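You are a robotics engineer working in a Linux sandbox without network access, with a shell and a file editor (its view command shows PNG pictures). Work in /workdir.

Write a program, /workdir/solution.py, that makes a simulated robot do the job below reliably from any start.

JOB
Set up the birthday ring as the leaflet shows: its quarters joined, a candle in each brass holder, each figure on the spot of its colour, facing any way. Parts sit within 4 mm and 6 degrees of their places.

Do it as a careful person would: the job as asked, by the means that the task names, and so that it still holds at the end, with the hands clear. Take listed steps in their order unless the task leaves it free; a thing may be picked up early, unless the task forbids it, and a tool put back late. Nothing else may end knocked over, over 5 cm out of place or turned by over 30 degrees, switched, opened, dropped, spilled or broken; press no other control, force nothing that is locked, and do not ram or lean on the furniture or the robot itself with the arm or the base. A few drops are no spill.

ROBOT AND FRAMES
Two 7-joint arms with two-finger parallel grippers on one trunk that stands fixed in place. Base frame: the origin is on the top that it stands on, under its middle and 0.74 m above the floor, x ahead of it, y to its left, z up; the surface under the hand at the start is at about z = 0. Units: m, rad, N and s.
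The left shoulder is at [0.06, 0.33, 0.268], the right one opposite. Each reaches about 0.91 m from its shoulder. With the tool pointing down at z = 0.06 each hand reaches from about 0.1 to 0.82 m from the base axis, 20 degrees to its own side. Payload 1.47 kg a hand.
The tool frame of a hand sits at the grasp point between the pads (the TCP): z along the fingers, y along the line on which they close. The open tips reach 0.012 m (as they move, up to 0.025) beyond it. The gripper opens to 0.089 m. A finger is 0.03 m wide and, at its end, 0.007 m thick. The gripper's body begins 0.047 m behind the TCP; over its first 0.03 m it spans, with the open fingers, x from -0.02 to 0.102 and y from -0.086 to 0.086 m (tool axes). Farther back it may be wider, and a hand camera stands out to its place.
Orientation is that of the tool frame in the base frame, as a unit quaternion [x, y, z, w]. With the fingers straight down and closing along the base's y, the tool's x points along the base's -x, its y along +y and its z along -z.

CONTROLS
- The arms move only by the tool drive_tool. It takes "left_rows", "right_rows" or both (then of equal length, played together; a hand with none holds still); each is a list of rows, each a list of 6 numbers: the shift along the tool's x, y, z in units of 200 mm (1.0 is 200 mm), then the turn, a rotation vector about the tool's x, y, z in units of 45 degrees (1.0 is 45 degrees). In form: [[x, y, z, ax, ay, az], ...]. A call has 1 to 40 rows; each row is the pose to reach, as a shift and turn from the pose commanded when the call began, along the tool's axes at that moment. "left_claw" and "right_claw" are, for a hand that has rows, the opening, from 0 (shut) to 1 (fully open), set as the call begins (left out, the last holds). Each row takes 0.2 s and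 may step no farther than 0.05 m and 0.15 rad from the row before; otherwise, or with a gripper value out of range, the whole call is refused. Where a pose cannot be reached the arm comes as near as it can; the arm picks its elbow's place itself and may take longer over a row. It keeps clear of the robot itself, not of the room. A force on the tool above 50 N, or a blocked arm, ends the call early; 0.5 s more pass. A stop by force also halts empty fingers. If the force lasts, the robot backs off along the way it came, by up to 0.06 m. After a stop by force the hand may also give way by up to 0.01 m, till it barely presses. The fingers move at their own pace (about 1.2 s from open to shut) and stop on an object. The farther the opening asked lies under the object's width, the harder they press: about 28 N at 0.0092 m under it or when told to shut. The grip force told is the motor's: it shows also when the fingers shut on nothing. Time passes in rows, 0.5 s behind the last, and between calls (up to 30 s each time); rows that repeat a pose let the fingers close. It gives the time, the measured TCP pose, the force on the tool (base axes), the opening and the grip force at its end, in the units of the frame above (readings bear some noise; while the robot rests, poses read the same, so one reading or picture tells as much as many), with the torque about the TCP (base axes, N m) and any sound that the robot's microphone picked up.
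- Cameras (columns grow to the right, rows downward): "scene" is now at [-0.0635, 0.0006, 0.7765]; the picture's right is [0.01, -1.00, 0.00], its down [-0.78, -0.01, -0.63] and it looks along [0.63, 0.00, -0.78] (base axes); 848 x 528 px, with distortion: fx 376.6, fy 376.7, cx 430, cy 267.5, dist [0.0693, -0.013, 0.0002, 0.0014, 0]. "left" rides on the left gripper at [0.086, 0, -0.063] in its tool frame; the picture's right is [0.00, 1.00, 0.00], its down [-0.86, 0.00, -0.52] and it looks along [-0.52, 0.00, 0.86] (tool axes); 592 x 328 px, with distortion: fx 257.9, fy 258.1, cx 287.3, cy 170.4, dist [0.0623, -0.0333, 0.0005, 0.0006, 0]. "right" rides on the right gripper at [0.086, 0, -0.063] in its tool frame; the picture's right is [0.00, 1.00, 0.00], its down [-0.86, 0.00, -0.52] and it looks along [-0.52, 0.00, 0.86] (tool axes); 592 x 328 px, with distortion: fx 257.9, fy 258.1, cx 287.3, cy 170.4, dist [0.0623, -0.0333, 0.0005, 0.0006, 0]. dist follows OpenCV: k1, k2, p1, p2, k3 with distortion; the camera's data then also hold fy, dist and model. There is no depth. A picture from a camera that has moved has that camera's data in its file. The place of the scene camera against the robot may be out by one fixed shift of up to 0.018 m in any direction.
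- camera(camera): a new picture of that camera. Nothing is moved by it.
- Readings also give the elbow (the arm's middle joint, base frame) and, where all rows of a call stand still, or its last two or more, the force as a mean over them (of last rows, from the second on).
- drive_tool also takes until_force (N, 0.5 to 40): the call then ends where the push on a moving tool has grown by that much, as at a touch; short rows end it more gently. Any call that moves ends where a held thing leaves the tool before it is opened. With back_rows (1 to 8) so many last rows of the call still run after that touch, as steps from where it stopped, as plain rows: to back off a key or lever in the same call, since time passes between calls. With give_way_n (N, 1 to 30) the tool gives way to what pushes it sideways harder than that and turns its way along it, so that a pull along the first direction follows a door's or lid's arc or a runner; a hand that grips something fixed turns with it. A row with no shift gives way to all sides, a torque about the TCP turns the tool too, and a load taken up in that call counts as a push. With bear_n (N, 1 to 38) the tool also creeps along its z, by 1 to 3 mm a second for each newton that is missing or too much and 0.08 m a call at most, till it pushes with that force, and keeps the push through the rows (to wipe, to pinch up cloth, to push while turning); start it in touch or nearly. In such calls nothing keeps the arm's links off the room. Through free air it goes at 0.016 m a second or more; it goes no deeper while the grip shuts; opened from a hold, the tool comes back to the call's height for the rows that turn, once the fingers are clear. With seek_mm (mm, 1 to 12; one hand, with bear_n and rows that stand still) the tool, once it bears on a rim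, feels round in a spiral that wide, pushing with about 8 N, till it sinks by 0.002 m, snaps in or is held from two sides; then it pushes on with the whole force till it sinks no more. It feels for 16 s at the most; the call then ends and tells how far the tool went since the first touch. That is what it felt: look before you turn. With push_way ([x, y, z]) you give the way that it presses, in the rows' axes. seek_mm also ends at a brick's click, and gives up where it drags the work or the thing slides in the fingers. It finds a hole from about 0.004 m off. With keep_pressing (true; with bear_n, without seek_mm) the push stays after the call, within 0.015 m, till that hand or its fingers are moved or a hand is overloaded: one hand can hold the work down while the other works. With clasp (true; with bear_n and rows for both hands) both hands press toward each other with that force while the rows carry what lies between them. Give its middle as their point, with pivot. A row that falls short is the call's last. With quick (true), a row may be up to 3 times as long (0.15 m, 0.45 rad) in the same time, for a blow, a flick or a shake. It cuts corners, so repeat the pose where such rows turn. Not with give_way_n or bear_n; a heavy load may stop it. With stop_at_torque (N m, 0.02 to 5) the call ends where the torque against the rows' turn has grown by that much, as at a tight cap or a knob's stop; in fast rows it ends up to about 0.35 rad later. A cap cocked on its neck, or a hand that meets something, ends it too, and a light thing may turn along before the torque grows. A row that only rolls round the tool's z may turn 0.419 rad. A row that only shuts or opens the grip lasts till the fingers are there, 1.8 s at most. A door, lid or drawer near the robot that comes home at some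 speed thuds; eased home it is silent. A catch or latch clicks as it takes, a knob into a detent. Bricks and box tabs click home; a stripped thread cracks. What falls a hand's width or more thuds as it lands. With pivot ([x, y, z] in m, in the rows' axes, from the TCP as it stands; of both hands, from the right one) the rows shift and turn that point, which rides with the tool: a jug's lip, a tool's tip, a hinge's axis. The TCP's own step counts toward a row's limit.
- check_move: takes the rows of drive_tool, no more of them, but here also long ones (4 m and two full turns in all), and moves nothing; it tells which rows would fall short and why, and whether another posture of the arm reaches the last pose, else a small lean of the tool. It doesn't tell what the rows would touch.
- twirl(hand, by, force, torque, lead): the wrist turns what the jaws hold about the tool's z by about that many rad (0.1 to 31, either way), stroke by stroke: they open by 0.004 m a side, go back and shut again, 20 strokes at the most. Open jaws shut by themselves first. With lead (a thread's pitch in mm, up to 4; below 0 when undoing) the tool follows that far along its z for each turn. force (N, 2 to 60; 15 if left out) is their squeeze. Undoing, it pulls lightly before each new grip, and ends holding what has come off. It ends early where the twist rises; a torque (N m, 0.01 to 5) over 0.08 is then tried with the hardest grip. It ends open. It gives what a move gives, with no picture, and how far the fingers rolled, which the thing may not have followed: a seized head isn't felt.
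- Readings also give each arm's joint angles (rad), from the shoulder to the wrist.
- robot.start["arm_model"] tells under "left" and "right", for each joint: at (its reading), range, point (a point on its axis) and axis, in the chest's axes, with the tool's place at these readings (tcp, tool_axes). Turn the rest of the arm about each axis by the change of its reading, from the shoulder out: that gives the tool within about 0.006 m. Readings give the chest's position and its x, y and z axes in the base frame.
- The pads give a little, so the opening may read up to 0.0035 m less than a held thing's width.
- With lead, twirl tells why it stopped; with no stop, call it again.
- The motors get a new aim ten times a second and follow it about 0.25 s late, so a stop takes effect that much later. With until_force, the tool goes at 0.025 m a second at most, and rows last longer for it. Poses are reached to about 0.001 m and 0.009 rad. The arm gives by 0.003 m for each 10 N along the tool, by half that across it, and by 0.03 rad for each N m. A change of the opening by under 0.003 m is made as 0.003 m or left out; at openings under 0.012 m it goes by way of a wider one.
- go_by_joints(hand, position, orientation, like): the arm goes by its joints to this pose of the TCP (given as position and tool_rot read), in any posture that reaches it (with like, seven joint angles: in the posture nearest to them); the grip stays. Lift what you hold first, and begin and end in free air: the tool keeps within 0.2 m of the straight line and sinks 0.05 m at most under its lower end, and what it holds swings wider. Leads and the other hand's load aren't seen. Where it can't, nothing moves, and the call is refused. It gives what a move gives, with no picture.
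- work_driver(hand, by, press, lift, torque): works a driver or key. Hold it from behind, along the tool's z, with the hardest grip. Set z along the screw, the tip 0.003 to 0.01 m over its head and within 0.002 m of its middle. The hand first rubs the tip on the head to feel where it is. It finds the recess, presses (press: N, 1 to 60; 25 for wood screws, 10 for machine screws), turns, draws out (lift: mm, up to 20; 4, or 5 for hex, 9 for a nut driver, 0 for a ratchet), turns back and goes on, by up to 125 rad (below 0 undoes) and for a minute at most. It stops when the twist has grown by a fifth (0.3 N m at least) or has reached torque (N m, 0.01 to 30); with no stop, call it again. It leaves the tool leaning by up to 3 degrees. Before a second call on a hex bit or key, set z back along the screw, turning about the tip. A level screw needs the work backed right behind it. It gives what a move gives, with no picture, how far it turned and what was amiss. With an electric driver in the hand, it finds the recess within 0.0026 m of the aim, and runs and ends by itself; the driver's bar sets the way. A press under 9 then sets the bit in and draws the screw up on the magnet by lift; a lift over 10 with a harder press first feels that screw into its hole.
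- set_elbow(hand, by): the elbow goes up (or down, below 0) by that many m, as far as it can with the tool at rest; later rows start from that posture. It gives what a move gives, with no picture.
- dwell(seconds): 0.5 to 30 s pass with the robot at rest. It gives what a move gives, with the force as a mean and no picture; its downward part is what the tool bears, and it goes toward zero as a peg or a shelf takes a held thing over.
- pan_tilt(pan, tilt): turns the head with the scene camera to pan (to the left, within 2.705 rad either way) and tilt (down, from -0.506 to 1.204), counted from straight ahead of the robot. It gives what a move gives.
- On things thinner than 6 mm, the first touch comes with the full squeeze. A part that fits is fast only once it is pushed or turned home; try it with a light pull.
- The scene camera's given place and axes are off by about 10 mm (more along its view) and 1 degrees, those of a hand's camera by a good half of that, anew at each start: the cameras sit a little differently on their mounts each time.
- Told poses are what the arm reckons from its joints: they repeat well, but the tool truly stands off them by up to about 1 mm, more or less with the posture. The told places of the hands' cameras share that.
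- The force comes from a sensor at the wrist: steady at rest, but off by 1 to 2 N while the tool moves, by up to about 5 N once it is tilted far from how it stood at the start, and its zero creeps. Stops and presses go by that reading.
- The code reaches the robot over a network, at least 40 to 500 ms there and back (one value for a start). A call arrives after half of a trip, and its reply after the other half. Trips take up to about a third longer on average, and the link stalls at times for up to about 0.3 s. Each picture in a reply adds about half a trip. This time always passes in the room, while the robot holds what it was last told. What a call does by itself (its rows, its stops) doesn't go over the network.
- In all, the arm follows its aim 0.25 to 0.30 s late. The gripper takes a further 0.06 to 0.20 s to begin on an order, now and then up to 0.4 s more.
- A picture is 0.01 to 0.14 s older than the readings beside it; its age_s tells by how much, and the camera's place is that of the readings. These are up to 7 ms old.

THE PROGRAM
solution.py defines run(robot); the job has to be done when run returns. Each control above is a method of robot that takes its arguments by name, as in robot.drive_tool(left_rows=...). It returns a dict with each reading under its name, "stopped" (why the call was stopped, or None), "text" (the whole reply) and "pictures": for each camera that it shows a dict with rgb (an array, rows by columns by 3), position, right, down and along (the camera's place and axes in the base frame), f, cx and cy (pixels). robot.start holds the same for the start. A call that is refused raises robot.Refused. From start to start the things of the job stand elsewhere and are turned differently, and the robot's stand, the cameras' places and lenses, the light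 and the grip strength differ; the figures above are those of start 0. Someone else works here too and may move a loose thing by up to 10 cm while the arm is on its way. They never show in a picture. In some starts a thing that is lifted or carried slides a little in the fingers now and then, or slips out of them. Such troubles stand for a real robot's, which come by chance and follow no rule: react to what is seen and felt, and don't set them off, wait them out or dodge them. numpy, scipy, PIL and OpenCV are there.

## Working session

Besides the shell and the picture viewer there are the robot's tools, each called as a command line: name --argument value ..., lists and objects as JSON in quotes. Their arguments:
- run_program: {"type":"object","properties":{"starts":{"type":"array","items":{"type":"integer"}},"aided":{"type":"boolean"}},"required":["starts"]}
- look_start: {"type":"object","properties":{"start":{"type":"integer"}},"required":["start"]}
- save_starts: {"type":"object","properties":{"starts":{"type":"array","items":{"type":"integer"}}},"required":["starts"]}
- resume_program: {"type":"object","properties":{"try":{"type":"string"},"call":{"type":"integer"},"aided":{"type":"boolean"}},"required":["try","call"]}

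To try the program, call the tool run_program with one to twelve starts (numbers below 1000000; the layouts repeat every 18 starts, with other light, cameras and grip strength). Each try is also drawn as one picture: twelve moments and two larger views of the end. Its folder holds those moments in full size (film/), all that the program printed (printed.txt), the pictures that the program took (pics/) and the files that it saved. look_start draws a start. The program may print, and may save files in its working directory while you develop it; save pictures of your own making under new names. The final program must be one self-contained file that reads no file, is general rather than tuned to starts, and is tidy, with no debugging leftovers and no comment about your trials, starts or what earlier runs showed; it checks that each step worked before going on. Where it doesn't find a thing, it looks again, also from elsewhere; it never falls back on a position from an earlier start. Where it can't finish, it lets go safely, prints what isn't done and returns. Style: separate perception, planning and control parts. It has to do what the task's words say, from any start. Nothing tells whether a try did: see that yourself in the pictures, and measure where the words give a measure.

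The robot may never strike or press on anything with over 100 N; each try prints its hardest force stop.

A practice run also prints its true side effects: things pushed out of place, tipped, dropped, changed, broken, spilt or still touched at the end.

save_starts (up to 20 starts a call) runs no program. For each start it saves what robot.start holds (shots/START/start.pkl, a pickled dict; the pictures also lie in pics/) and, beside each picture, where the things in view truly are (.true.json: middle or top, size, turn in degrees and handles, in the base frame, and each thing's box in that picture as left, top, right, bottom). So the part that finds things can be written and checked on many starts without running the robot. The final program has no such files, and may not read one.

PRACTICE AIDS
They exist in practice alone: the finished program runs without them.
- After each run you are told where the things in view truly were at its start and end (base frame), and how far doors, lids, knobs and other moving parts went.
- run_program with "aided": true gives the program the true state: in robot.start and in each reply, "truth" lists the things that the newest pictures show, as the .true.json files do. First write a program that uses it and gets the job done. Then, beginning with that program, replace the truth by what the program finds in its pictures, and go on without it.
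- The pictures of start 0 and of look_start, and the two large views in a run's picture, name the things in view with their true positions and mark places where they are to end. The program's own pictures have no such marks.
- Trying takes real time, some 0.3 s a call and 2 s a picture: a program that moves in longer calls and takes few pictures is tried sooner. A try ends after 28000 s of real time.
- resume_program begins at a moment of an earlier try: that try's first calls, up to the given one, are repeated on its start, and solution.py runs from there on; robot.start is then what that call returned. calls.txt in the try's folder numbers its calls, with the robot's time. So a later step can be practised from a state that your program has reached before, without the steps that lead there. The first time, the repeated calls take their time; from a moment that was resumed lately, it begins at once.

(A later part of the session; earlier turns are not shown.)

```bash
cd /workdir && cat src/d_view.py src/e_search.py
```

```text
TABLE_RGB = np.array([118.0, 148.0, 120.0])
LEVELS = 64


def colour_features(rgb):
    """Two log colour ratios and the log brightness."""
    logs = np.log(np.asarray(rgb, np.float32) + 12)
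    return np.stack([logs[..., 0] - logs[..., 1], logs[..., 2] - logs[..., 1], logs.mean(-1)], -1)


@lru_cache(maxsize=None)
def colour_table():
    """For every colour code, how well it fits each material (0 to 1)."""
    levels = (np.arange(LEVELS) + 0.5) * 320 / LEVELS
    features = colour_features(np.stack(np.meshgrid(levels, levels, levels, indexing="ij"), -1))
    features = features.reshape(-1, 3)
    density = np.zeros((len(features), len(MATERIALS)), np.float32)
    for material, mean, spread in COLOURS:
        root = np.zeros((3, 3))
        root[np.tril_indices(3)] = np.array(spread) / 1000
        distance = (((features - np.array(mean) / 1000) @ np.linalg.inv(root).T) ** 2).sum(1)
        density[:, MATERIAL[material]] += (1 + distance / 10) ** -6.5 / np.prod(np.diag(root))
    ranked = np.sort(density, axis=1)
    rival = np.where(density == ranked[:, -1:], ranked[:, -2:-1], ranked[:, -1:])
    return density / (density + 0.3 * rival + 0.05)


def colour_codes(rgb):
    level = np.clip(rgb * (LEVELS / 320), 0, LEVELS - 1).astype(np.int32)
    return (level[..., 0] * LEVELS + level[..., 1]) * LEVELS + level[..., 2]


class Camera:
    """A hand camera's corrections: its place on the mount, its arm's offset and its colours."""

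    def __init__(self):
        self.mounts, self.casts = [], []
        self.correction = np.eye(4)
        self.offset = np.zeros(3)
        self.gain = np.ones(3)

    @property
    def mount(self):
        """The camera's told pose in the tool frame, as a mean that is free of the readings' noise."""
        mean = np.mean(self.mounts, axis=0)
        return pose(mean[:3, 3], Rotation.from_matrix(mean[:3, :3]).as_matrix())

    def balance(self, rgb):
        """Sets the channel gains that give the green table top, the least red of the pale things, its true colour.

        The camera's colour cast stays from picture to picture; its exposure does not.
        """
        small = cv2.blur(rgb, (5, 5))[::4, ::4].reshape(-1, 3) + 1
        logs = np.log(small / TABLE_RGB)
        tints, lit = logs[:, ::2] - logs[:, 1:2], logs[:, 1] > -0.6
        pale = tints[lit & (np.abs(tints) < 0.25).all(1)]
        if len(pale) > 0.05 * len(small):
            self.casts.append(np.median(pale[pale[:, 0] < np.percentile(pale[:, 0], 10) + 0.08], axis=0))
        cast = np.median(self.casts or [(0, 0)], axis=0)
        table = lit & (np.abs(tints - cast) < 0.07).all(1)
        if table.mean() > 0.02:
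            self.gain = np.exp(-np.median(logs[table, 1]) - np.insert(cast, 1, 0))


class View:
    """An undistorted, colour-balanced picture with the poses of its camera and of the hand."""

    def __init__(self, picture, camera, tool, gap):
        self.camera, self.gap = camera, gap
        axes = np.array([picture["right"], picture["down"], picture["along"]]).T
        self.told = pose(picture["position"], Rotation.from_matrix(axes).as_matrix())
        camera.mounts.append(inverse(tool) @ self.told)
        self.told_tool = self.told @ inverse(camera.mount)
        self.focal = np.float32([picture["f"], picture.get("fy", picture["f"])])
        self.centre = np.float32([picture["cx"], picture["cy"]])
        matrix = np.diag([*self.focal, 1])
        matrix[:2, 2] = self.centre
        rgb = np.asarray(picture["rgb"], np.float32)
        self.size = np.int16(rgb.shape[1::-1])
        maps = cv2.initUndistortRectifyMap(matrix, np.array(picture.get("dist", np.zeros(5))),
                                           None, matrix, self.size.tolist(), cv2.CV_32FC1)
        rgb = np.maximum(cv2.remap(rgb, *maps, cv2.INTER_CUBIC), 0)
        camera.balance(rgb)
        self.rgb = cv2.GaussianBlur(np.float32(rgb * camera.gain), (0, 0), 0.6)
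        self.codes = colour_codes(self.rgb)
        self.valid = ((maps[0] > 2) & (maps[0] < self.size[0] - 3)
                      & (maps[1] > 2) & (maps[1] < self.size[1] - 3))
        self.valid[[0, -1]] = self.valid[:, [0, -1]] = False

    @property
    def T(self):
        return shifted(self.told @ self.camera.correction, self.camera.offset)

    @property
    def tool(self):
        return shifted(self.told_tool, self.camera.offset)

    @property
    def fingers(self):
        return hand_shape(round(self.gap / MM), True), self.tool

    def project(self, points):
        """Pixels and depths of points in the base frame."""
        T = self.T.astype(points.dtype)
        local = (points - T[:3, 3]) @ T[:3, :3]
        depth = np.maximum(local[..., 2], 1e-3)
        return local[..., :2] / depth[..., None] * self.focal + self.centre, depth

    def pixels(self, points):
        """Row and column of each point; what lies outside goes to the border, which isn't valid."""
        uv = np.clip(self.project(points)[0] + 0.5, 0, self.size - 1).astype(np.int32)
        return uv[..., 1], uv[..., 0]

    def shows(self, point):
        return self.valid[self.pixels(point)] and not self.hidden(point[None], ())[0]

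    def would_frame(self, tool, point):
        """Whether a point would lie well inside the picture with the hand at another pose."""
        uv, depth = self.project(apply(self.tool @ inverse(tool), point))
        return depth > 0.05 and (np.abs(uv / self.size - 0.5) < 0.38).all()

    def cover(self, shape, T, grow=0):
        """The mask of the pixels that a shape covers."""
        mask = np.zeros(self.valid.shape, np.uint8)
        local, near = inverse(self.T) @ T, 0.02
        for corners in shape.solid_corners:
            corners = apply(local, corners)
            front, back = corners[corners[:, 2] >= near, None], corners[corners[:, 2] < near]
            if len(front):
                cuts = front + (back - front) * (front[..., 2:] - near) / (front - back)[..., 2:]
                points = np.concatenate([front[:, 0], cuts.reshape(-1, 3)])
                uv = points[:, :2] / points[:, 2:] * self.focal + self.centre
                cv2.fillConvexPoly(mask, cv2.convexHull(uv.round().astype(np.int32)), 1)
        return cv2.dilate(mask, np.ones((2 * grow + 1,) * 2, np.uint8)) > 0

    def explained(self, shape, T):
        """The pixels on and beside a shape that show one of its colours."""
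        fits = colour_table()[:, np.unique(shape.materials)].max(1)[self.codes] > 0.2
        return self.cover(shape, T, 2) & (cv2.dilate(fits.astype(np.uint8), np.ones((3, 3), np.uint8)) > 0)

    def cast(self, points, things):
        """What the rays to points meet first, of the (shape, pose) pairs: its depth in ray lengths and its material."""
        origin = self.T[:3, 3]
        rays = points - origin
        depths, materials = np.full(len(points), np.inf), np.full(len(points), MATERIAL["table"])
        for shape, T in [self.fingers, *things]:
            towards = apply(T, shape.middle) - origin
            near = np.flatnonzero(np.linalg.norm(np.cross(unit(rays), towards), axis=1) < shape.radius)
            if len(near):
                depth, material = shape.cast(apply(inverse(T), origin), rays[near] @ T[:3, :3])
                first = depth < depths[near]
                depths[near[first]], materials[near[first]] = depth[first], material[first]
        return depths, materials

    def hidden(self, points, occluders):
        """Which points lie behind the fingers or behind one of the other (shape, pose) pairs."""
        return self.cast(points, occluders)[0] < 0.995


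# =============================================================================
# Perception: fitting a shape's outline to the edges in the pictures
# =============================================================================

EDGE_BIAS = 0.5


@dataclass
class Outline:
    """Points on a shape's visible outline, in its own frame, with the material just inside."""
    points: np.ndarray
    tangents: np.ndarray
    materials: np.ndarray


def visible_outline(view, shape, T, occluders, most=260):
    origin = apply(inverse(T), view.T[:3, 3])
    rays = shape.edge_points - origin
    first, second = shape.edge_normals
    rim = ((first * rays).sum(1) * (second * rays).sum(1) < 0) & (
        shape.edge_materials != MATERIAL["hole"]) & view.valid[view.pixels(apply(T, shape.edge_points))]
    rim = np.flatnonzero(rim)
    rim = rim[::1 + len(rim) // (2 * most)]
    rays, tangents, materials = rays[rim], shape.edge_tangents[rim], shape.edge_materials[rim]
    outward = np.cross(rays, tangents)
    sense = np.sign((outward * (first + second)[rim]).sum(1, keepdims=True))
    step = unit(outward) * sense * np.linalg.norm(rays, axis=1, keepdims=True) / view.focal[0]
    keep = np.ones(len(rim), bool)
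    for offset in (-1.8, -0.3, 0.3, 1.8):
        keep &= (shape.cast(origin, rays + offset * step)[1] == materials) == (offset < 0)
    for offset in (-2, 2):
        keep &= ~view.hidden(apply(T, origin + rays + offset * step), occluders)
    return Outline(shape.edge_points[rim][keep], (tangents * sense)[keep], materials[keep])


def match_outline(view, outline, T, reach):
    """Finds the picture's edge across each outline point, within reach pixels.

    Returns the points, the pixels that each moves per metre of shift, the
    pixels by which it should move, and how surely its edge was found.
    """
    points = apply(T, outline.points)
    uv, depth = view.project(points)
    plane = unit(np.cross(points - view.T[:3, 3], outline.tangents @ T[:3, :3].T))
    across = plane @ view.T[:3, :2]
    gradient = plane * (view.focal[0] / depth / np.linalg.norm(across, axis=1))[:, None]
    offsets = np.arange(-reach - 2, reach + 2.1, 0.5)
    grid = (uv[:, None] + unit(across)[:, None] * offsets[:, None]).astype(np.float32)
    rgb = cv2.remap(view.rgb, grid[..., 0], grid[..., 1], cv2.INTER_LINEAR,
                    borderMode=cv2.BORDER_REPLICATE)
    own = colour_table()[colour_codes(rgb), outline.materials[:, None]]
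    before, after = rgb[:, 2:-6], rgb[:, 6:-2]
    contrast = np.linalg.norm((colour_features(after) - colour_features(before)) * (1, 1, 0.45), axis=2)
    inside, outside = np.maximum(own[:, :-8], own[:, 1:-7]), np.minimum(own[:, 8:], own[:, 7:-1])
    evidence = np.sqrt(contrast) * np.sqrt(inside) * (1.15 - outside)
    best = (evidence * (1 - 0.35 * (offsets[4:-4] / reach) ** 2)).argmax(1)
    rows = np.arange(len(best))
    window = rgb[rows[:, None], best[:, None] + np.arange(9)]
    change = window[:, 7:].mean(1) - window[:, :2].mean(1)
    slope = np.maximum(np.einsum("nkc,nc->nk", np.diff(window, axis=1), change), 0) ** 2
    fine = (slope * (np.arange(8) - 3.5)).sum(1) / (slope.sum(1) + 1e-9) * 0.5
    return points, gradient, offsets[4:-4][best] + fine, np.clip(evidence[rows, best] / 0.4 - 0.3, 0, 1)


def edge_equations(view, outline, T, reach, about):
    """Weighted rows (shift, turn about a point) and targets that move an outline onto its edges.

    Blur lets a whole outline seem a little wider or narrower, so that share is taken out.
    """
    points, gradient, miss, sureness = match_outline(view, outline, T, reach)
    weight = np.sqrt(sureness / (1 + (miss / (0.3 * reach)) ** 2) / (1 + len(points) / 60)) / 0.35
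    rows = np.c_[gradient, np.cross(points - about, gradient), miss]
    share = 1 - (1 + (weight ** 2).sum() * EDGE_BIAS ** 2) ** -0.5
    rows = (rows - share * (weight ** 2 @ rows) / ((weight ** 2).sum() + 1e-9)) * weight[:, None]
    return rows[:, :6], rows[:, 6]


def fit_pose(views, shape, T, sigma, frame=None, occluders=(), reaches=(6, 4, 2.5, 1.5)):
    """The pose that fits the outline best.

    sigma tells how far T may be off: three shifts and three turns in the given
    frame (by default the base's axes at the shape's middle).
    """
    frame = pose(apply(T, shape.middle)) if frame is None else frame
    axes, about = np.kron(np.eye(2), frame[:3, :3]), frame[:3, 3]
    prior, moved = np.diag(1 / np.array(sigma) ** 2), np.zeros(6)
    for reach in reaches:
        outlines = [visible_outline(view, shape, T, occluders) for view in views]
        seen = [pair for pair in zip(views, outlines) if len(pair[1].points) > 5]
        for _ in range(2 if seen else 0):
            rows, targets = map(np.concatenate, zip(*[
                edge_equations(view, outline, T, reach, about) for view, outline in seen]))
            rows = rows @ axes
            step = np.linalg.solve(rows.T @ rows + prior, rows.T @ targets - prior @ moved)
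            moved += step
            shift, turn = np.split(axes @ step, 2)
            T, about = shifted(turned(T, turn, about), shift), about + shift
    return T


def colour_match(views, shape, T, occluders=(), absent=False):
    """The share of a shape's visible area that has the right colour, and that area in whole views.

    With absent, the right colour is that of what lies behind the shape.
    """
    pick = slice(None, None, 1 + len(shape.face_points) // 500)
    local, materials = shape.face_points[pick], shape.face_materials[pick]
    points, right, visible, whole = apply(T, local), 0, 0, 1e-9
    for view in views:
        origin = apply(inverse(T), view.T[:3, 3])
        facing = (unit(origin - local) * shape.face_normals[pick]).sum(1)
        rows, columns = view.pixels(points)
        whole += facing.clip(0).sum() / len(views)
        seen = np.flatnonzero((facing > 0.1) & view.valid[rows, columns] & (materials != MATERIAL["hole"]))
        if len(seen) >= 8:
            seen = seen[(shape.cast(origin, local[seen] - origin)[0] > 0.998)
                        & ~view.hidden(points[seen], occluders)]
            wanted = view.cast(points[seen], occluders)[1] if absent else materials[seen]
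            right += facing[seen] @ colour_table()[view.codes[rows[seen], columns[seen]], wanted]
            visible += facing[seen].sum()
    return right / (visible + 1.0), visible / whole


def edge_match(views, shape, T, occluders):
    """The share of a shape's visible outline that has an edge in the pictures."""
    found, length = 0, 3.0
    for view in views:
        outline = visible_outline(view, shape, T, occluders)
        if len(outline.points):
            _, _, miss, sureness = match_outline(view, outline, T, 3)
            found += (sureness / (1 + (miss / 1.5) ** 4)).sum()
            length += len(miss)
    return found / length


def agreement(views, shape, T, occluders=()):
    """How well the pictures bear out a pose, from 0 to 1: by its colours and by its edges."""
    return np.sqrt(colour_match(views, shape, T, occluders)[0] * edge_match(views, shape, T, occluders))


def absence(views, shape, T, occluders):
    """By how much the colours at a shape's place fit what lies behind it better than the shape."""
    return colour_match(views, shape, T, occluders, True)[0] - colour_match(views, shape, T, occluders)[0]


def fit_held(view, shape, held, slack, occluders):
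    """A held part's pose in the tool frame, or None.

    One picture hardly tells a shift along its line of sight, so the part is taken
    to have sunk or turned in the fingers only where it clearly is not as expected;
    slack tells how far it may have sunk.
    """
    closing = view.tool[:3, 1]
    level = unit(np.cross(closing, UP))
    pinch = pose(apply(view.tool, (0, 0, 0.018)), np.c_[level, closing, np.cross(level, closing)])
    expected = view.tool @ held

    def fit(start, aside, sink, turn):
        T = fit_pose([view], shape, start, (aside, 0.5 * MM, sink, 0.7 * DEG, turn, 1 * DEG),
                     pinch, occluders, (8, 5, 3, 2, 1.5))
        return agreement([view], shape, T, occluders), T, *difference(expected, T, pinch[:3, 3])

    score, T, shift, _ = fit(expected, 0.9 * MM, 0.4 * MM, 0.6 * DEG)
    if slack:
        score -= 0.06 * max(0, shift / MM - 1.5)
    if slack and score < 0.72:
        for share, degrees in itertools.product((0, 0.3, 0.6, 1), (0, -9, 9, -22, 22)):
            start = shifted(turned(expected, closing * degrees * DEG, pinch[:3, 3]), -share * slack * UP)
            other_score, other, shift, turn = fit(start, 0.1 * MM, slack / 4, 4 * DEG if degrees else 0.6 * DEG)
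            other_score -= 0.03 + 0.002 * shift / MM + 0.003 * turn / DEG + 0.03 * bool(degrees)
            if other_score > score:
                score, T = other_score, other
    return inverse(view.tool) @ T if score > 0.34 else None


# =============================================================================
# Perception: calibrating a camera and searching for things
# =============================================================================

def calibrate(views, shape, T):
    """Corrects the views' camera so that they agree on a shape that lies flat on the table."""
    camera = views[0].camera
    sigma = np.r_[0.05, 0.05, 1 * MM, 0.1 * DEG, 0.1 * DEG, 1, [0.01] * 3, [1.5 * DEG] * 3]
    for reach in (22, 14, 9, 6, 4, 2.5, 1.5, 1.5):
        about, blocks, targets = apply(T, shape.middle), [], []
        for view in views:
            outline = visible_outline(view, shape, T, ())
            if len(outline.points) > 5:
                rows, misses = edge_equations(view, outline, T, reach, about)
                turn_rows = rows[:, 3:] + np.cross(about - view.T[:3, 3], rows[:, :3])
                blocks.append(np.c_[rows, -rows[:, :3] @ view.T[:3, :3], -turn_rows @ view.T[:3, :3]])
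                targets.append(misses)
        if not blocks:
            break
        rows, targets = np.concatenate(blocks), np.concatenate(targets)
        state = np.r_[0, 0, about[2] - shape.middle[2], swing(UP, T[:3, 2]),
                      camera.correction[:3, 3], rotation_vector(camera.correction[:3, :3])]
        step = np.linalg.solve(rows.T @ rows + np.diag(sigma ** -2), rows.T @ targets - state / sigma ** 2)
        T = shifted(turned(T, step[3:6], about), step[:3])
        camera.correction = camera.correction @ pose(step[6:9], rotation(step[9:]))
    error = UP * (apply(T, shape.middle)[2] - shape.middle[2])
    camera.offset = camera.offset - error
    return shifted(T, -error)


class Search:
    """Finds shapes by their colours in a set of views, in pixels that nothing known explains."""

    def __init__(self, views, low, high, known=(), cell=6 * MM):
        self.views = views
        self.random = np.random.default_rng(len(views))
        self.seen = [view.valid & ~view.cover(*view.fingers, 3) for view in views]
        self.free = [seen.copy() for seen in self.seen]
        grids = np.meshgrid(*[np.arange(a, b + cell / 2, cell) for a, b in zip(low, high)])
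        self.voxels = np.stack(grids, -1).reshape(-1, 3).astype(np.float32)
        self.spots = [np.ravel_multi_index(view.pixels(self.voxels), view.valid.shape) for view in views]
        for shape, T in known:
            self.explain(shape, T)

    def explain(self, shape, T):
        for view, free in zip(self.views, self.free):
            printed = shape is shape_of("leaflet")
            free &= ~(view.cover(shape, T, 2) if printed else view.explained(shape, T))

    def voxel_scores(self, material):
        """For each voxel, the share of the views that show the material's colour there."""
        fits = np.ascontiguousarray(colour_table()[:, MATERIAL[material]])
        total, count = 0, 1
        for view, seen, free, spots in zip(self.views, self.seen, self.free, self.spots):
            total = total + (fits[view.codes] * free).ravel()[spots]
            count = count + (0.4 * seen + 0.6 * free).ravel()[spots]
        return total / count

    def peaks(self, material, count, apart):
        scores, peaks = self.voxel_scores(material), []
        order = np.argsort(-scores)[:20000]
        order = order[scores[order] > 0.4 * scores[order[0]]]
        while len(order) and len(peaks) < count:
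            peaks.append(self.voxels[order[0]])
            order = order[np.linalg.norm(self.voxels[order, :2] - peaks[-1][:2], axis=1) > apart]
        return np.array(peaks).reshape(-1, 3)

    def scores(self, shape, poses, samples):
        """For many poses at once: the pixels that show the shape's colours, less those that don't."""
        pick = np.linspace(0, len(shape.face_points) - 1, samples).astype(int)
        pick = pick[shape.face_materials[pick] != MATERIAL["hole"]]
        turns = poses[:, :3, :3].transpose(0, 2, 1).astype(np.float32)
        points = shape.face_points[pick].astype(np.float32) @ turns + np.float32(poses[:, None, :3, 3])
        normals = shape.face_normals[pick].astype(np.float32) @ turns
        total = 0
        for view, free in zip(self.views, self.free):
            rays = np.float32(view.T[:3, 3]) - points
            facing = np.maximum(np.einsum("pnk,pnk->pn", normals, rays), 0)
            facing *= np.maximum(np.einsum("pnk,pnk->pn", rays, rays), 0.15 ** 2) ** -1.5
            at = view.pixels(points)
            fits = colour_table()[view.codes[at], shape.face_materials[pick]]
            total = total + (facing * free[at] * (fits - 0.3)).sum(1)
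        return total / len(pick)

    def guesses(self, shape, material, peaks, attitude, levels, count):
        """Random resting poses that put a point of the material on a peak of its colour."""
        own = self.random.choice(shape.face_points[shape.face_materials == MATERIAL[material]], count)
        most = np.pi / 3 if shape is shape_of("leaflet") else np.pi
        yaws = Rotation.from_rotvec(np.outer(self.random.uniform(-most, most, count), UP))
        poses = np.tile(np.eye(4), (count, 1, 1))
        poses[:, :3, :3] = yaws.as_matrix() @ attitude
        poses[:, :3, 3] = self.random.choice(peaks, count) - yaws.apply(own @ attitude.T)
        lowest = poses[:, 2, 3] + (shape.corners @ attitude[2]).min()
        level = np.array(levels)[np.abs(lowest[:, None] - levels).argmin(1)]
        poses[:, 2, 3] += level - lowest
        return poses

    def climb(self, shape, poses, freedom):
        """Improves each pose by random steps that grow smaller."""
        tries = 14
        for size in 0.72 ** np.arange(9):
            steps = self.random.normal(size=(len(poses), tries, 6)) * freedom * size
            steps[:, 0] = 0
            steps = steps.reshape(-1, 6)
            trials = np.repeat(poses, tries, axis=0)
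            middles = trials[:, :3, :3] @ shape.middle + trials[:, :3, 3]
            turns = Rotation.from_rotvec(steps[:, 3:] * 0.012 / shape.radius).as_matrix()
            trials[:, :3, :3] = turns @ trials[:, :3, :3]
            trials[:, :3, 3] = middles + steps[:, :3] * 0.006 - trials[:, :3, :3] @ shape.middle
            scores = self.scores(shape, trials, 110).reshape(-1, tries)
            poses = trials.reshape(-1, tries, 4, 4)[np.arange(len(poses)), scores.argmax(1)]
        return poses, scores.max(1)

    def candidates(self, shape, material, attitudes, levels, freedom, effort, holes=()):
        """The likeliest poses: the two best in holes and in each attitude, unless they fall far behind."""
        peaks = self.peaks(material, 5 * effort, min(0.7 * shape.radius, 0.04))
        found = []
        if len(holes):
            poses = np.array([shifted(spin, hole) for hole in holes for spin in SPINS[:None if shape.sidedness else 1]])
            found += zip(*distinct(shape, poses, self.scores(shape, poses, 110), 2))
        for attitude in attitudes if len(peaks) else ():
            share = effort / (1 + len(attitudes))
            poses = self.guesses(shape, material, peaks, attitude, levels, int(4000 * share))
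            poses, _ = distinct(shape, poses, self.scores(shape, poses, 50), int(4 + 24 * share))
            found += zip(*distinct(shape, *self.climb(shape, poses, np.array(freedom)), 2))
        found.sort(key=lambda pair: -pair[1])
        return [T for T, score in found[:3 + effort] if score >= min(found[0][1], 0.55 * found[0][1])]


def distinct(shape, poses, scores, count):
    """The best poses that differ clearly from each other, and their scores."""
    probes = shape.middle + np.array([[0, 0, 1], [0, 0, -1], [shape.sidedness, 0, 0]]) * shape.radius
    places = probes @ poses[:, :3, :3].transpose(0, 2, 1) + poses[:, None, :3, 3]
    left, chosen = np.argsort(-scores), []
    while len(left) and len(chosen) < count:
        chosen.append(left[0])
        left = left[np.linalg.norm(places[left] - places[left[0]], axis=2).max(1) > 0.5 * shape.radius]
    return poses[chosen], scores[chosen]
```

```bash
cd /workdir && cat src/f_scene.py src/g_grasp.py src/h_space.py
```

```text
# =============================================================================
# Perception: the scene
# =============================================================================

# The colour by which each kind is looked for; large and unmistakable things come first.
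KEY_COLOURS = {"blue": "blue", "red": "red", "green": "green", "yellow": "yellow",
               "peg board": "board", "quarter board": "board", "house": "purple", "heart": "pink",
               "tree": "green", "boat": "blue", "four": "red", "lighthouse": "red", "fish": "orange",
               "star": "yellow", "candle": "wax", "holder": "brass"}
WORK_AREA = np.array([[0.2, -0.46, 0.005], [0.8, 0.47, 0.085]])
FOUND = 0.55


def best_views(views, point, count):
    """The nearest views that show a point, from directions as different as can be had."""
    views = [view for view in views if view.shows(point)]
    rays = np.array([view.T[:3, 3] - point for view in views]).reshape(-1, 3)
    worth, chosen = 1 / np.linalg.norm(rays, axis=1), []
    while len(chosen) < min(count, len(views)):
        chosen.append(worth.argmax())
        worth *= np.minimum(1, np.linalg.norm(unit(rays) - unit(rays[chosen[-1]]), axis=1) / 0.5)
        worth[chosen] = -1
    return [views[index] for index in chosen]


class Scene:
    """Where the furniture and the parts are, as far as the pictures have shown."""

    def __init__(self):
        self.furniture = {name: Part(name) for name in FURNITURE}
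        self.parts = [Part(kind) for kind in (*QUARTERS, *FIGURES, *["holder"] * 4, *["candle"] * 4)]

    def of_kind(self, kind):
        return [part for part in self.parts if part.kind == kind]

    def things(self, without=()):
        """All that is known to stand on the table or beside it."""
        return [thing for thing in (*self.furniture.values(), *self.parts)
                if thing.T is not None and thing not in without and thing.kind != "table"]

    def lost(self):
        return [thing for thing in (*self.furniture.values(), *self.parts) if thing.T is None]

    def known(self, without=()):
        return [(thing.shape, thing.T) for thing in self.things(without)]

    def find_table(self, views):
        """The table from its green top, and with it the counter that stands beside it."""
        search = Search(views, (0.3, -0.6, 0), (0.95, 0.6, 0))
        green = search.voxels[search.voxel_scores("table") > 0.5]
        corner = np.percentile(green, 99.5, axis=0)
        T = fit_pose(views, shape_of("table"), pose(corner), (0.02, 0.02, 1e-5, 1e-5, 1e-5, 0.03),
                     pose(corner), self.known([self.furniture["counter"]]), (14, 8, 4, 2))
        self.furniture["table"].T = self.furniture["counter"].T = T

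    def find_leaflet(self, views):
        """The leaflet's stand: first its front edge, then its place along that, which few views tell."""
        shape, others = shape_of("leaflet"), self.known()

        def best_fit(poses):
            fits = [fit_pose(views, shape, T, (0.02, 0.02, 1e-5, 1e-5, 1e-5, 0.1), None, others, (20, 12, 6, 3, 1.5))
                    for T in poses]
            return max(((agreement(views, shape, T, others), T) for T in fits), key=lambda pair: pair[0])

        guesses = Search(views, *WORK_AREA, others).candidates(shape, "white", [np.eye(3)], [0], (3, 3, 0, 0, 0, 3), 3)
        if guesses:
            front = best_fit(guesses)[1]
            score, T = best_fit([front @ pose((0, 0.025 * step, 0)) for step in range(-5, 6)])
            self.furniture["leaflet"].T = T if score > 0.45 else None

    def hides(self, part, view):
        """Whether other things keep most of a part from a view."""
        return colour_match([view], part.shape, part.T, self.known([part]))[1] < 0.2

    def holes(self):
        """The floors of all holes that can take a peg or a candle."""
        things = [self.furniture["peg board"], *self.parts]
        return np.concatenate([apply(thing.T, HOLES[thing.kind]) for thing in things
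                               if thing.T is not None and thing.kind in HOLES] + [NOWHERE])

    def seated(self, T):
        """Whether a part with this pose stands in a hole."""
        return tilt_of(T) < 20 * DEG and (np.linalg.norm(self.holes() - T[:3, 3], axis=1) < 5 * MM).any()

    def rests(self, thing, T):
        """Whether a pose neither floats nor sinks into what lies beneath it."""
        if thing.kind in (*FURNITURE, *QUARTERS) or self.seated(T):
            return True
        points = apply(T, thing.shape.probes)
        gaps = [shape.distance(apply(inverse(where), points)) for shape, where in self.known([thing])]
        return abs(min([points[:, 2].min(), *gaps])) < 3.5 * MM

    def settle(self, part):
        """Corrects a figure's or a holder's height so that it rests on the level that it is near."""
        if part.kind not in (*QUARTERS, "candle"):
            levels = [RING_HEIGHT - PEG_LENGTH] if self.seated(part.T) else [0, BOARD_HEIGHT, RING_HEIGHT]
            sink = min(apply(part.T, part.shape.corners)[:, 2].min() - np.array(levels), key=abs)
            self.shift(part, shifted(part.T, -sink * (abs(sink) < 2.5 * MM) * UP))

    def riders(self, part):
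        """The parts that stand in a part's holes."""
        holes = apply(part.T, HOLES.get(part.kind, NOWHERE))
        return [other for other in self.parts
                if other.T is not None and (np.linalg.norm(holes - other.T[:3, 3], axis=1) < 5 * MM).any()]

    def shift(self, part, T):
        """Gives a part a new pose; its riders go along."""
        for rider in self.riders(part):
            self.shift(rider, T @ inverse(part.T) @ rider.T)
        part.T = T

    def update(self, views, parts=(), held=None):
        """Measures the ring's quarters and these parts anew; forgets and returns what the views belie."""
        resting = [part for part in self.parts if part.T is not None and part is not held]
        for part in resting:
            near = [view for view in views if np.linalg.norm(view.T[:3, 3] - part.middle) < 0.34]
            if part in parts or (part.placed and part.kind in QUARTERS):
                self.refit(part, best_views(near, part.middle, 5) if len(near) > 1 else near, part in parts)
            else:
                sight = near, part.shape, part.T, self.known([part])
                share, area = colour_match(*sight)
                if area > 0.35 and share < 0.42 and absence(*sight) > 0.2:
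                    part.forget()
        return [part for part in resting if part.T is None]

    def refit(self, part, views, wanted):
        """Corrects a resting part's pose if the views show it, or forgets it if they belie it."""
        others, T = self.known([part]), part.T
        area = colour_match(views, part.shape, T, others)[1]
        if area < (0.06 if wanted else 0.4):
            return
        quarter, several = part.kind in QUARTERS, len(views) > 1
        if several:
            height, tilt = 2 * MM, (1.5 if quarter else 4) * DEG
        elif tilt_of(T) < (1.5 if quarter or part.kind == "candle" else 5) * DEG:
            T = turned(T, swing(T[:3, 2], UP), part.middle)
            height, tilt = (1.5 if quarter else 0.3) * MM, (1 if part.kind == "candle" else 0.2) * DEG
        else:
            height, tilt = 0.5 * MM, 1.5 * DEG
        sigma = 3 * MM, 3 * MM, height, tilt, tilt, (2 if quarter else 8) * DEG
        fitted = fit_pose(views, part.shape, T, sigma, None, others, (7, 4, 2.5, 1.5))
        score = agreement(views, part.shape, fitted, others)
        if quarter and score < 0.65 and area > 0.2:
            wide = fit_pose(views, part.shape, T, sigma, None, others, (28, 20, 12, 7, 4, 2.5, 1.5))
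            score, fitted = max((score, fitted), (agreement(views, part.shape, wide, others), wide),
                                key=lambda pair: pair[0])
        if score > 0.45:
            self.shift(part, fitted if part.shape.sidedness else aligned(part.T, fitted))
        elif area > 0.2 and (not part.placed or absence(views, part.shape, part.T, others) > -0.2):
            part.forget()

    def find(self, views, area=WORK_AREA):
        """Searches the views for what is lost, the plain cases first; the rest is left without a pose."""
        if self.furniture["leaflet"].T is None:
            self.find_leaflet(views)
        things = [thing for thing in self.lost() if thing.kind in KEY_COLOURS]
        search = Search(views, *area, self.known())
        for effort, enough in ((1, 0.72), (2, 0.62), (3, FOUND)):
            for thing in sorted(things, key=lambda thing: list(KEY_COLOURS).index(thing.kind)):
                if thing.T is None:
                    score, T = self._best_candidate(search, thing, effort)
                    if score > enough - 0.1 * (thing.kind in FURNITURE):
                        thing.T = T
                        search.explain(thing.shape, T)

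    def _best_candidate(self, search, thing, effort):
        shape, flat, holes = thing.shape, np.eye(3), ()
        if thing.kind in FURNITURE:
            attitudes, levels, freedom = [flat], [0], (3, 3, 0, 0, 0, 3)
            sigma, reaches = (0.02, 0.02, 1e-5, 1e-5, 1e-5, 0.1), (20, 12, 6, 3, 1.5)
        elif thing.kind in QUARTERS:
            attitudes = [flat, rot_x(np.pi)] if effort > 2 else [flat]
            levels, freedom = [0, 0.009], (1.5, 1.5, 0.3 * effort, 0.3 * effort, 0.3 * effort, 1.5)
            sigma, reaches = (0.01, 0.01, 0.005, 0.1, 0.1, 0.1), (12, 7, 4, 2.5, 1.5)
        else:
            tilts = {"holder": (77, 180), "candle": (90,)}.get(thing.kind, (95, -95))
            attitudes = [flat] + [rot_x(tilt * DEG) for tilt in tilts]
            holes, wobble = self.holes(), 1.2 if effort > 2 else 0.12
            levels, freedom = [0, 0.006, 0.009, 0.02], (1, 1, 0.4 * effort, wobble, wobble, 1.5)
            sigma, reaches = (0.004, 0.004, 0.004, 0.1, 0.1, 0.2), (6, 4, 2.5, 1.5)
        best, others = (0, None), self.known()
        for T in search.candidates(shape, KEY_COLOURS[thing.kind], attitudes, levels, freedom, effort, holes):
            views = best_views(search.views, apply(T, shape.middle), 6)
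            T = fit_pose(views, shape, T, sigma, None, others, reaches)
            score = agreement(views, shape, T, others) * (1 if self.rests(thing, T) else 0.75)
            score *= 0.85 if tilt_of(T) > 150 * DEG else 1
            if score > best[0]:
                best = score, T
        return best


# =============================================================================
# Planning: grasps
# =============================================================================

FINGER_PLAY = 5 * MM


@dataclass(eq=False)
class Grasp:
    """The tool's pose in a part's frame, the width between the pads and how poor a hold it is."""
    T: np.ndarray
    width: float
    cost: float = 0

    @property
    def opening(self):
        return self.width + 2 * FINGER_PLAY

    @property
    def hand(self):
        return hand_shape(round(self.opening / MM))


def pinches_of(kind):
    """Ways to pinch a part: the point, the line of closing, the greatest width and a cost."""
    x, y, _ = np.eye(3)
    if kind in QUARTERS:
        return [(polar(RING_MIDDLE, degrees * DEG) + 10 * MM * UP, polar(1, degrees * DEG), 0.053,
                 abs(degrees) / 15) for degrees in (0, -10, 10, -20, 20, -30, 30)]
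    if kind == "holder":
        return [(22.5 * MM * UP, y, 0.023, 0)]
    if kind == "candle":
        return [(height * MM * UP, y, 0.014, cost) for height, cost in ((55, 0), (72, 0.5), (38, 0.5))]
    corners = shape_of(kind).corners
    widest = corners[np.abs(corners[:, 0]) > np.abs(corners[:, 0]).max() - 0.7 * MM, 2].mean()
    return [(44 * MM * UP, y, FIGURE_THICKNESS + 2 * MM, 0), (max(widest, 27 * MM) * UP, x, 0.05, 1.5)]


@lru_cache(maxsize=None)
def grasps_of(kind):
    """All grasps of a kind of part, and their poses as one array."""
    shape, grasps = shape_of(kind), []
    pitches = range(-40, 41, 10) if kind in QUARTERS else range(-150, 151, 10)
    depths = ({6: 0, 3.5: 0.6, -1.5: 2} if kind in QUARTERS else {6: 0, 3.5: 0.6} if kind == "holder"
              else {13: 0, 7: 0.3, 3.5: 0.8})
    for (point, line, most, cost), pitch, depth, aside in itertools.product(
            pinches_of(kind), pitches, depths, (0, -10, 10)):
        ahead = rotation(line * pitch * DEG) @ -UP
        axes = np.c_[np.cross(line, ahead), line, ahead]
        local = (shape.edge_points - point) @ axes + np.array([aside, 0, -depth]) * MM
        between = local[(np.abs(local[:, 0]) < PAD_HALF_WIDTH) & (np.abs(local[:, 2] + 0.0195) < 0.0195), 1]
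        if len(between) == 0 or np.ptp(between) > most or (aside and kind in QUARTERS):
            continue
        width, middle = np.ptp(between), (between.min() + between.max()) / 2
        origin = point + axes @ (-aside * MM, middle, depth * MM - fingertip_reach(width))
        for flip in (0, np.pi) if shape.sidedness else (0,):
            grasp = Grasp(pose(origin, axes @ rot_z(flip)), width, cost + depths[depth] + 0.06 * abs(aside))
            if grasp.hand.distance(apply(inverse(grasp.T), shape.probes)) > 2 * MM:
                grasps += [Grasp(pose(axes=rot_z(spin * DEG)) @ grasp.T, width, grasp.cost)
                           for spin in range(0, 1 if shape.sidedness else 360, 15)]
    return grasps, np.array([grasp.T for grasp in grasps])


def levelled(part):
    """The part's pose, spun about its axis so that the pads of a lying part are equally high."""
    if part.upright:
        return part.T
    spin = np.arctan2(part.T[2, 1], part.T[2, 0])
    if part.shape.sidedness:
        spin = wrap(2 * spin + np.pi) / 2
        spin *= abs(spin) < 10 * DEG
    return part.T @ pose(axes=rot_z(spin))


def lean_costs(tools):
    """What it costs to hold the tool in each of these poses; infinite where it leans too far."""
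    lean = np.arccos(np.clip(-tools[:, 2, 2], -1, 1)) / (30 * DEG)
    return np.where((lean < 2.2) & (np.abs(tools[:, 2, 1]) < 0.35), 0.4 * lean + 0.4 * lean ** 2, np.inf)


# =============================================================================
# Planning: free space
# =============================================================================

LEAST_GAP = 1.5 * MM
FOREARM_ROOM, ELBOW_ROOM = 0.068, 0.013
BLOCKER_COST = 8
# What is let fall within this distance of the table's edge may go over it.
BRINK = 0.08


class Surroundings:
    """Distances from a moving shape to the things of a scene."""

    def __init__(self, scene, without=()):
        self.table = scene.furniture["table"]
        things = scene.things(without)
        self.fixed = [(thing, inverse(thing.T)) for thing in things if thing.kind in FURNITURE]
        self.parts = [thing for thing in things if thing.kind not in FURNITURE]
        self.points = [apply(part.T, part.shape.probes) for part in self.parts]
        self.middles = np.array([part.middle for part in self.parts]).reshape(-1, 3)
        self.radii = np.array([part.shape.radius for part in self.parts])

    def measure(self, shape, T, gaps, far=0.02, only_loose=False):
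        """Lowers each thing's entry in gaps to its distance from the shape."""
        local, found = inverse(T), {}
        near = shape.solid_distances(apply(local, self.middles)).min(1) < self.radii + far
        for index in np.flatnonzero(near):
            if not (only_loose and self.parts[index].placed):
                found[self.parts[index]] = shape.distance(apply(local, self.points[index]), far)
        if not only_loose:
            points = apply(T, shape.probes)
            found[self.table] = points[:, 2].min()
            for thing, own in self.fixed:
                found[thing] = thing.shape.distance(apply(own, points), far)
        for thing, gap in found.items():
            gaps[thing] = min(gap, gaps.get(thing, far))
        return gaps

    def measure_arm(self, kinematics, joints, gaps):
        """Lowers the furniture's entries in gaps to their distances from an arm's links."""
        upper_arm, forearm = kinematics.links(joints)
        for thing, own in self.fixed:
            gap = thing.shape.box_distance(apply(own, forearm)) - FOREARM_ROOM
            if thing.kind == "leaflet":
                edges = apply(inverse(upper_arm) @ thing.T, thing.shape.probes)
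                gap = min(gap, upper_arm_shape().distance(edges) - kinematics.margin)
            gaps[thing] = min(gap, gaps.get(thing, gap))
        return gaps

    def elbow_room(self, kinematics, joints):
        """How far an arm's links are from the furniture; far below nil if the joints are strained."""
        if joints is None or not kinematics.at_ease(joints, 0.2):
            return -1
        return min(self.measure_arm(kinematics, joints, {}).values())

    def posture(self, kinematics, T):
        """The joints for a pose, with the elbow swung aside if the furniture is near; None if there are none."""
        plain = kinematics.posture(T)
        if plain is None or self.elbow_room(kinematics, plain) >= ELBOW_ROOM:
            return plain
        rolled = [kinematics.rolled(T, plain, plain[2] + roll) for roll in (0, -0.3, 0.3, -0.6, 0.6)]
        return max(rolled, key=lambda joints: min(self.elbow_room(kinematics, joints), ELBOW_ROOM) // MM)


def crowding(gaps, wish):
    """The cost of coming nearer to things than wished, and the loose parts that would be hit."""
    cost, blockers = 0, []
    for thing, gap in gaps.items():
        if gap >= LEAST_GAP:
            cost += (0.3 if thing.kind == "table" else 2) * max(0, 1 - gap / wish) ** 2
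        elif thing.kind in FURNITURE or thing.placed:
            return np.inf, []
        else:
            cost += BLOCKER_COST * (1.5 if thing.kind == "candle" else 1)
            blockers.append(thing)
    return cost, blockers


def elbow_cost(room):
    """The cost of bringing an arm's links near the furniture; it is steep, as their shape is only roughly known."""
    return 7 * max(0, 1 - room / ELBOW_ROOM) ** 2 if room > LEAST_GAP else np.inf


@dataclass
class Access:
    """Tool poses from where a part is taken or released out into the open, and the arm's joints there."""
    way: list
    posture: np.ndarray
    cost: float
    blockers: list


def find_access(around, kinematics, tool, grasp, shape, budget=np.inf):
    """The cheapest way into a tool pose and out again, with the part or without; None if too dear."""
    def measure(T, gaps, lifted):
        around.measure(grasp.hand, T, gaps)
        if lifted:
            near = around.measure(shape, T @ inverse(grasp.T), {})
            gaps.update({thing: min(gap + 3 * MM, gaps.get(thing, 1)) for thing, gap in near.items()})
        return crowding(gaps, 8 * MM)[0] < budget

    def play(T):
        """The room between the empty hand and the part where that rests."""
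        return grasp.hand.distance(apply(inverse(T) @ tool @ inverse(grasp.T), shape.probes))

    first, gaps = [shifted(tool, rise * UP) for rise in (0, 0.012, 0.024)], {}
    if not measure(tool, gaps, False):
        return None
    joints = around.posture(kinematics, tool)
    if joints is None:
        return None
    room = around.elbow_room(kinematics, joints)
    if not (elbow_cost(room) < budget and measure(first[1], gaps, False) and measure(first[2], gaps, True)):
        return None
    home, inward = polar(-0.3, kinematics.heading(tool[:3, 3])), -unit(around.table.offsets(tool[:3, 3], BRINK))
    best = None
    for extra, direction in ((0, UP + inward), (0, UP + inward / 2), (0, UP),
                             (0.1, UP - tool[:3, 2]), (0.2, UP + home), (0.2, -tool[:3, 2]))[0 if inward.any() else 2:]:
        way, along = first + [shifted(first[-1], unit(direction) * 0.018 * k) for k in (1, 2, 3, 4)], dict(gaps)
        extra += 8 * np.linalg.norm(around.table.offsets(way[-1][:3, 3], BRINK))
        if best and best.cost <= crowding(gaps, 8 * MM)[0] + elbow_cost(room) + extra:
            continue
        if min(map(play, line(way[2], way[-1], 6 * MM))) < min(play(way[2]), FINGER_PLAY) - 0.5 * MM:
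            continue
        top = kinematics.solve(way[-1], joints)
        extra += elbow_cost(min(room, around.elbow_room(kinematics, top)))
        if extra < budget and all(measure(T, along, True) for T in way[3:]):
            cost, blockers = crowding(along, 8 * MM)
            if cost + extra < (best.cost if best else budget):
                best = Access(way, top, cost + extra, blockers)
    return best


def find_route(around, kinematics, start, end, carried):
    """Postures that lead from one to another clear of the scene, with the joints moving evenly; or None.

    carried lists the shapes that move along, each with its pose in the tool frame.
    """
    def measure(joints, gaps):
        tool = kinematics.forward(joints)[0]
        for shape, local in carried:
            around.measure(shape, tool @ local, gaps)
        return around.measure_arm(kinematics, joints, gaps)

    def raised(joints, height):
        """The posture with the arm tipped back at the shoulder till the tool is about so high."""
        tool = kinematics.forward(joints)[0][:3, 3]
        return joints - np.eye(7)[1] * max(0, height - tool[2]) / np.linalg.norm(tool - kinematics.shoulder)

    def cost_of(corners):
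        gaps = {}
        for first, last in zip([start] + corners, corners):
            for joints in kinematics.between(first, last, 0.025):
                measure(joints, gaps)
            cost, blockers = crowding(gaps, 18 * MM)
            if blockers or cost >= best[0]:
                return np.inf
        return cost

    hub = (start[0] + end[0]) / 2, 0.15, 0, 1.75, 0, 1.25
    detours = [[]] + [[raised(start, height), raised(end, height)] for height in (0.16, 0.2, 0.25, 0.3)]
    for height in (0.2, 0, 0.3):
        turning = [np.r_[hub, joints[6]] for joints in (start, end)]
        detours.append([raised(start, height), *turning, raised(end, height)])
    best = np.inf, None
    for index, corners in enumerate(detours):
        if best[0] <= 0.15 * (index + 1):
            break
        best = min(best, (cost_of(corners + [end]) + 0.15 * index, corners + [end]), key=lambda pair: pair[0])
    return best[1]


def find_viewpoints(around, kinematics, view, point, count):
    """Tool poses from which a camera, of which a view is given, sees a point from several sides."""
    heading, found = kinematics.heading(point), []
    for roll in np.arange(-140, 141, 20) * DEG:
        for height, back in ((0.15, 0), (0.19, 0), (0.16, 0.05), (0.2, 0.09), (0.2, -0.07), (0.26, 0.15)):
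            T = pose(np.r_[point[:2], height] - polar(back, heading), tool_axes(heading + roll))
            joints = around.posture(kinematics, T) if view.would_frame(T, point) else None
            if (elbow_cost(around.elbow_room(kinematics, joints)) < 1
                    and min(around.measure(hand_shape(89), T, {}).values()) > 0.015):
                found.append(T)
                break
    picks = np.unique((np.arange(count) + 0.5) * len(found) // count) if found else []
    return [found[int(index)] for index in picks]


class Floor:
    """A map of the level places on the table and on the quarters' board, and of the room round them."""
    CELL = 4 * MM

    def __init__(self, scene, without=(), keep_off=NOWHERE):
        self.corner = WORK_AREA[0, :2] - 0.02
        size = np.int32((WORK_AREA[1, :2] + 0.02 - self.corner) / self.CELL)
        self.level = np.full(size, -1, np.float32)
        levels = {"table": 0, "quarter board": BOARD_HEIGHT}
        for thing in sorted([scene.furniture["table"], *scene.things(without)],
                            key=lambda thing: levels.get(thing.kind, 1)):
            for corners in thing.shape.solid_corners:
                cells = (apply(thing.T, corners)[:, 1::-1] - self.corner[::-1]) / self.CELL
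                cv2.fillConvexPoly(self.level, cv2.convexHull(np.int32(cells)), levels.get(thing.kind, -1))
        self.level[self.cells(keep_off)] = self.level[[0, -1]] = self.level[:, [0, -1]] = -1
        self.room = sum(ndimage.distance_transform_edt(self.level == np.float32(level))
                        for level in levels.values()) * self.CELL

    def cells(self, points):
        index = np.clip(np.int32((points[..., :2] - self.corner) / self.CELL), 0, np.array(self.level.shape) - 1)
        return index[..., 0], index[..., 1]

    def spots(self, shape, attitude, yaws):
        """Resting poses of a shape all over the level places, and the room round each."""
        places = np.argwhere(self.room[::5, ::5] > 0.02) * 5 * self.CELL + self.corner
        turns = np.array([rot_z(yaw) @ attitude for yaw in yaws])
        outline = shape.probes[::1 + len(shape.probes) // 60] - shape.middle
        room = self.room[self.cells(places[:, None, None] + (outline @ turns.transpose(0, 2, 1))[..., :2])]
        poses = np.tile(np.eye(4), (len(places), len(turns), 1, 1))
        poses[..., :3, :3] = turns
        poses[..., :2, 3] = places[:, None] - (turns @ shape.middle)[:, :2]
        poses[..., 2, 3] = self.level[self.cells(places)][:, None] - (shape.corners @ attitude[2]).min()
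        return poses.reshape(-1, 4, 4), room.min(2).ravel()
```

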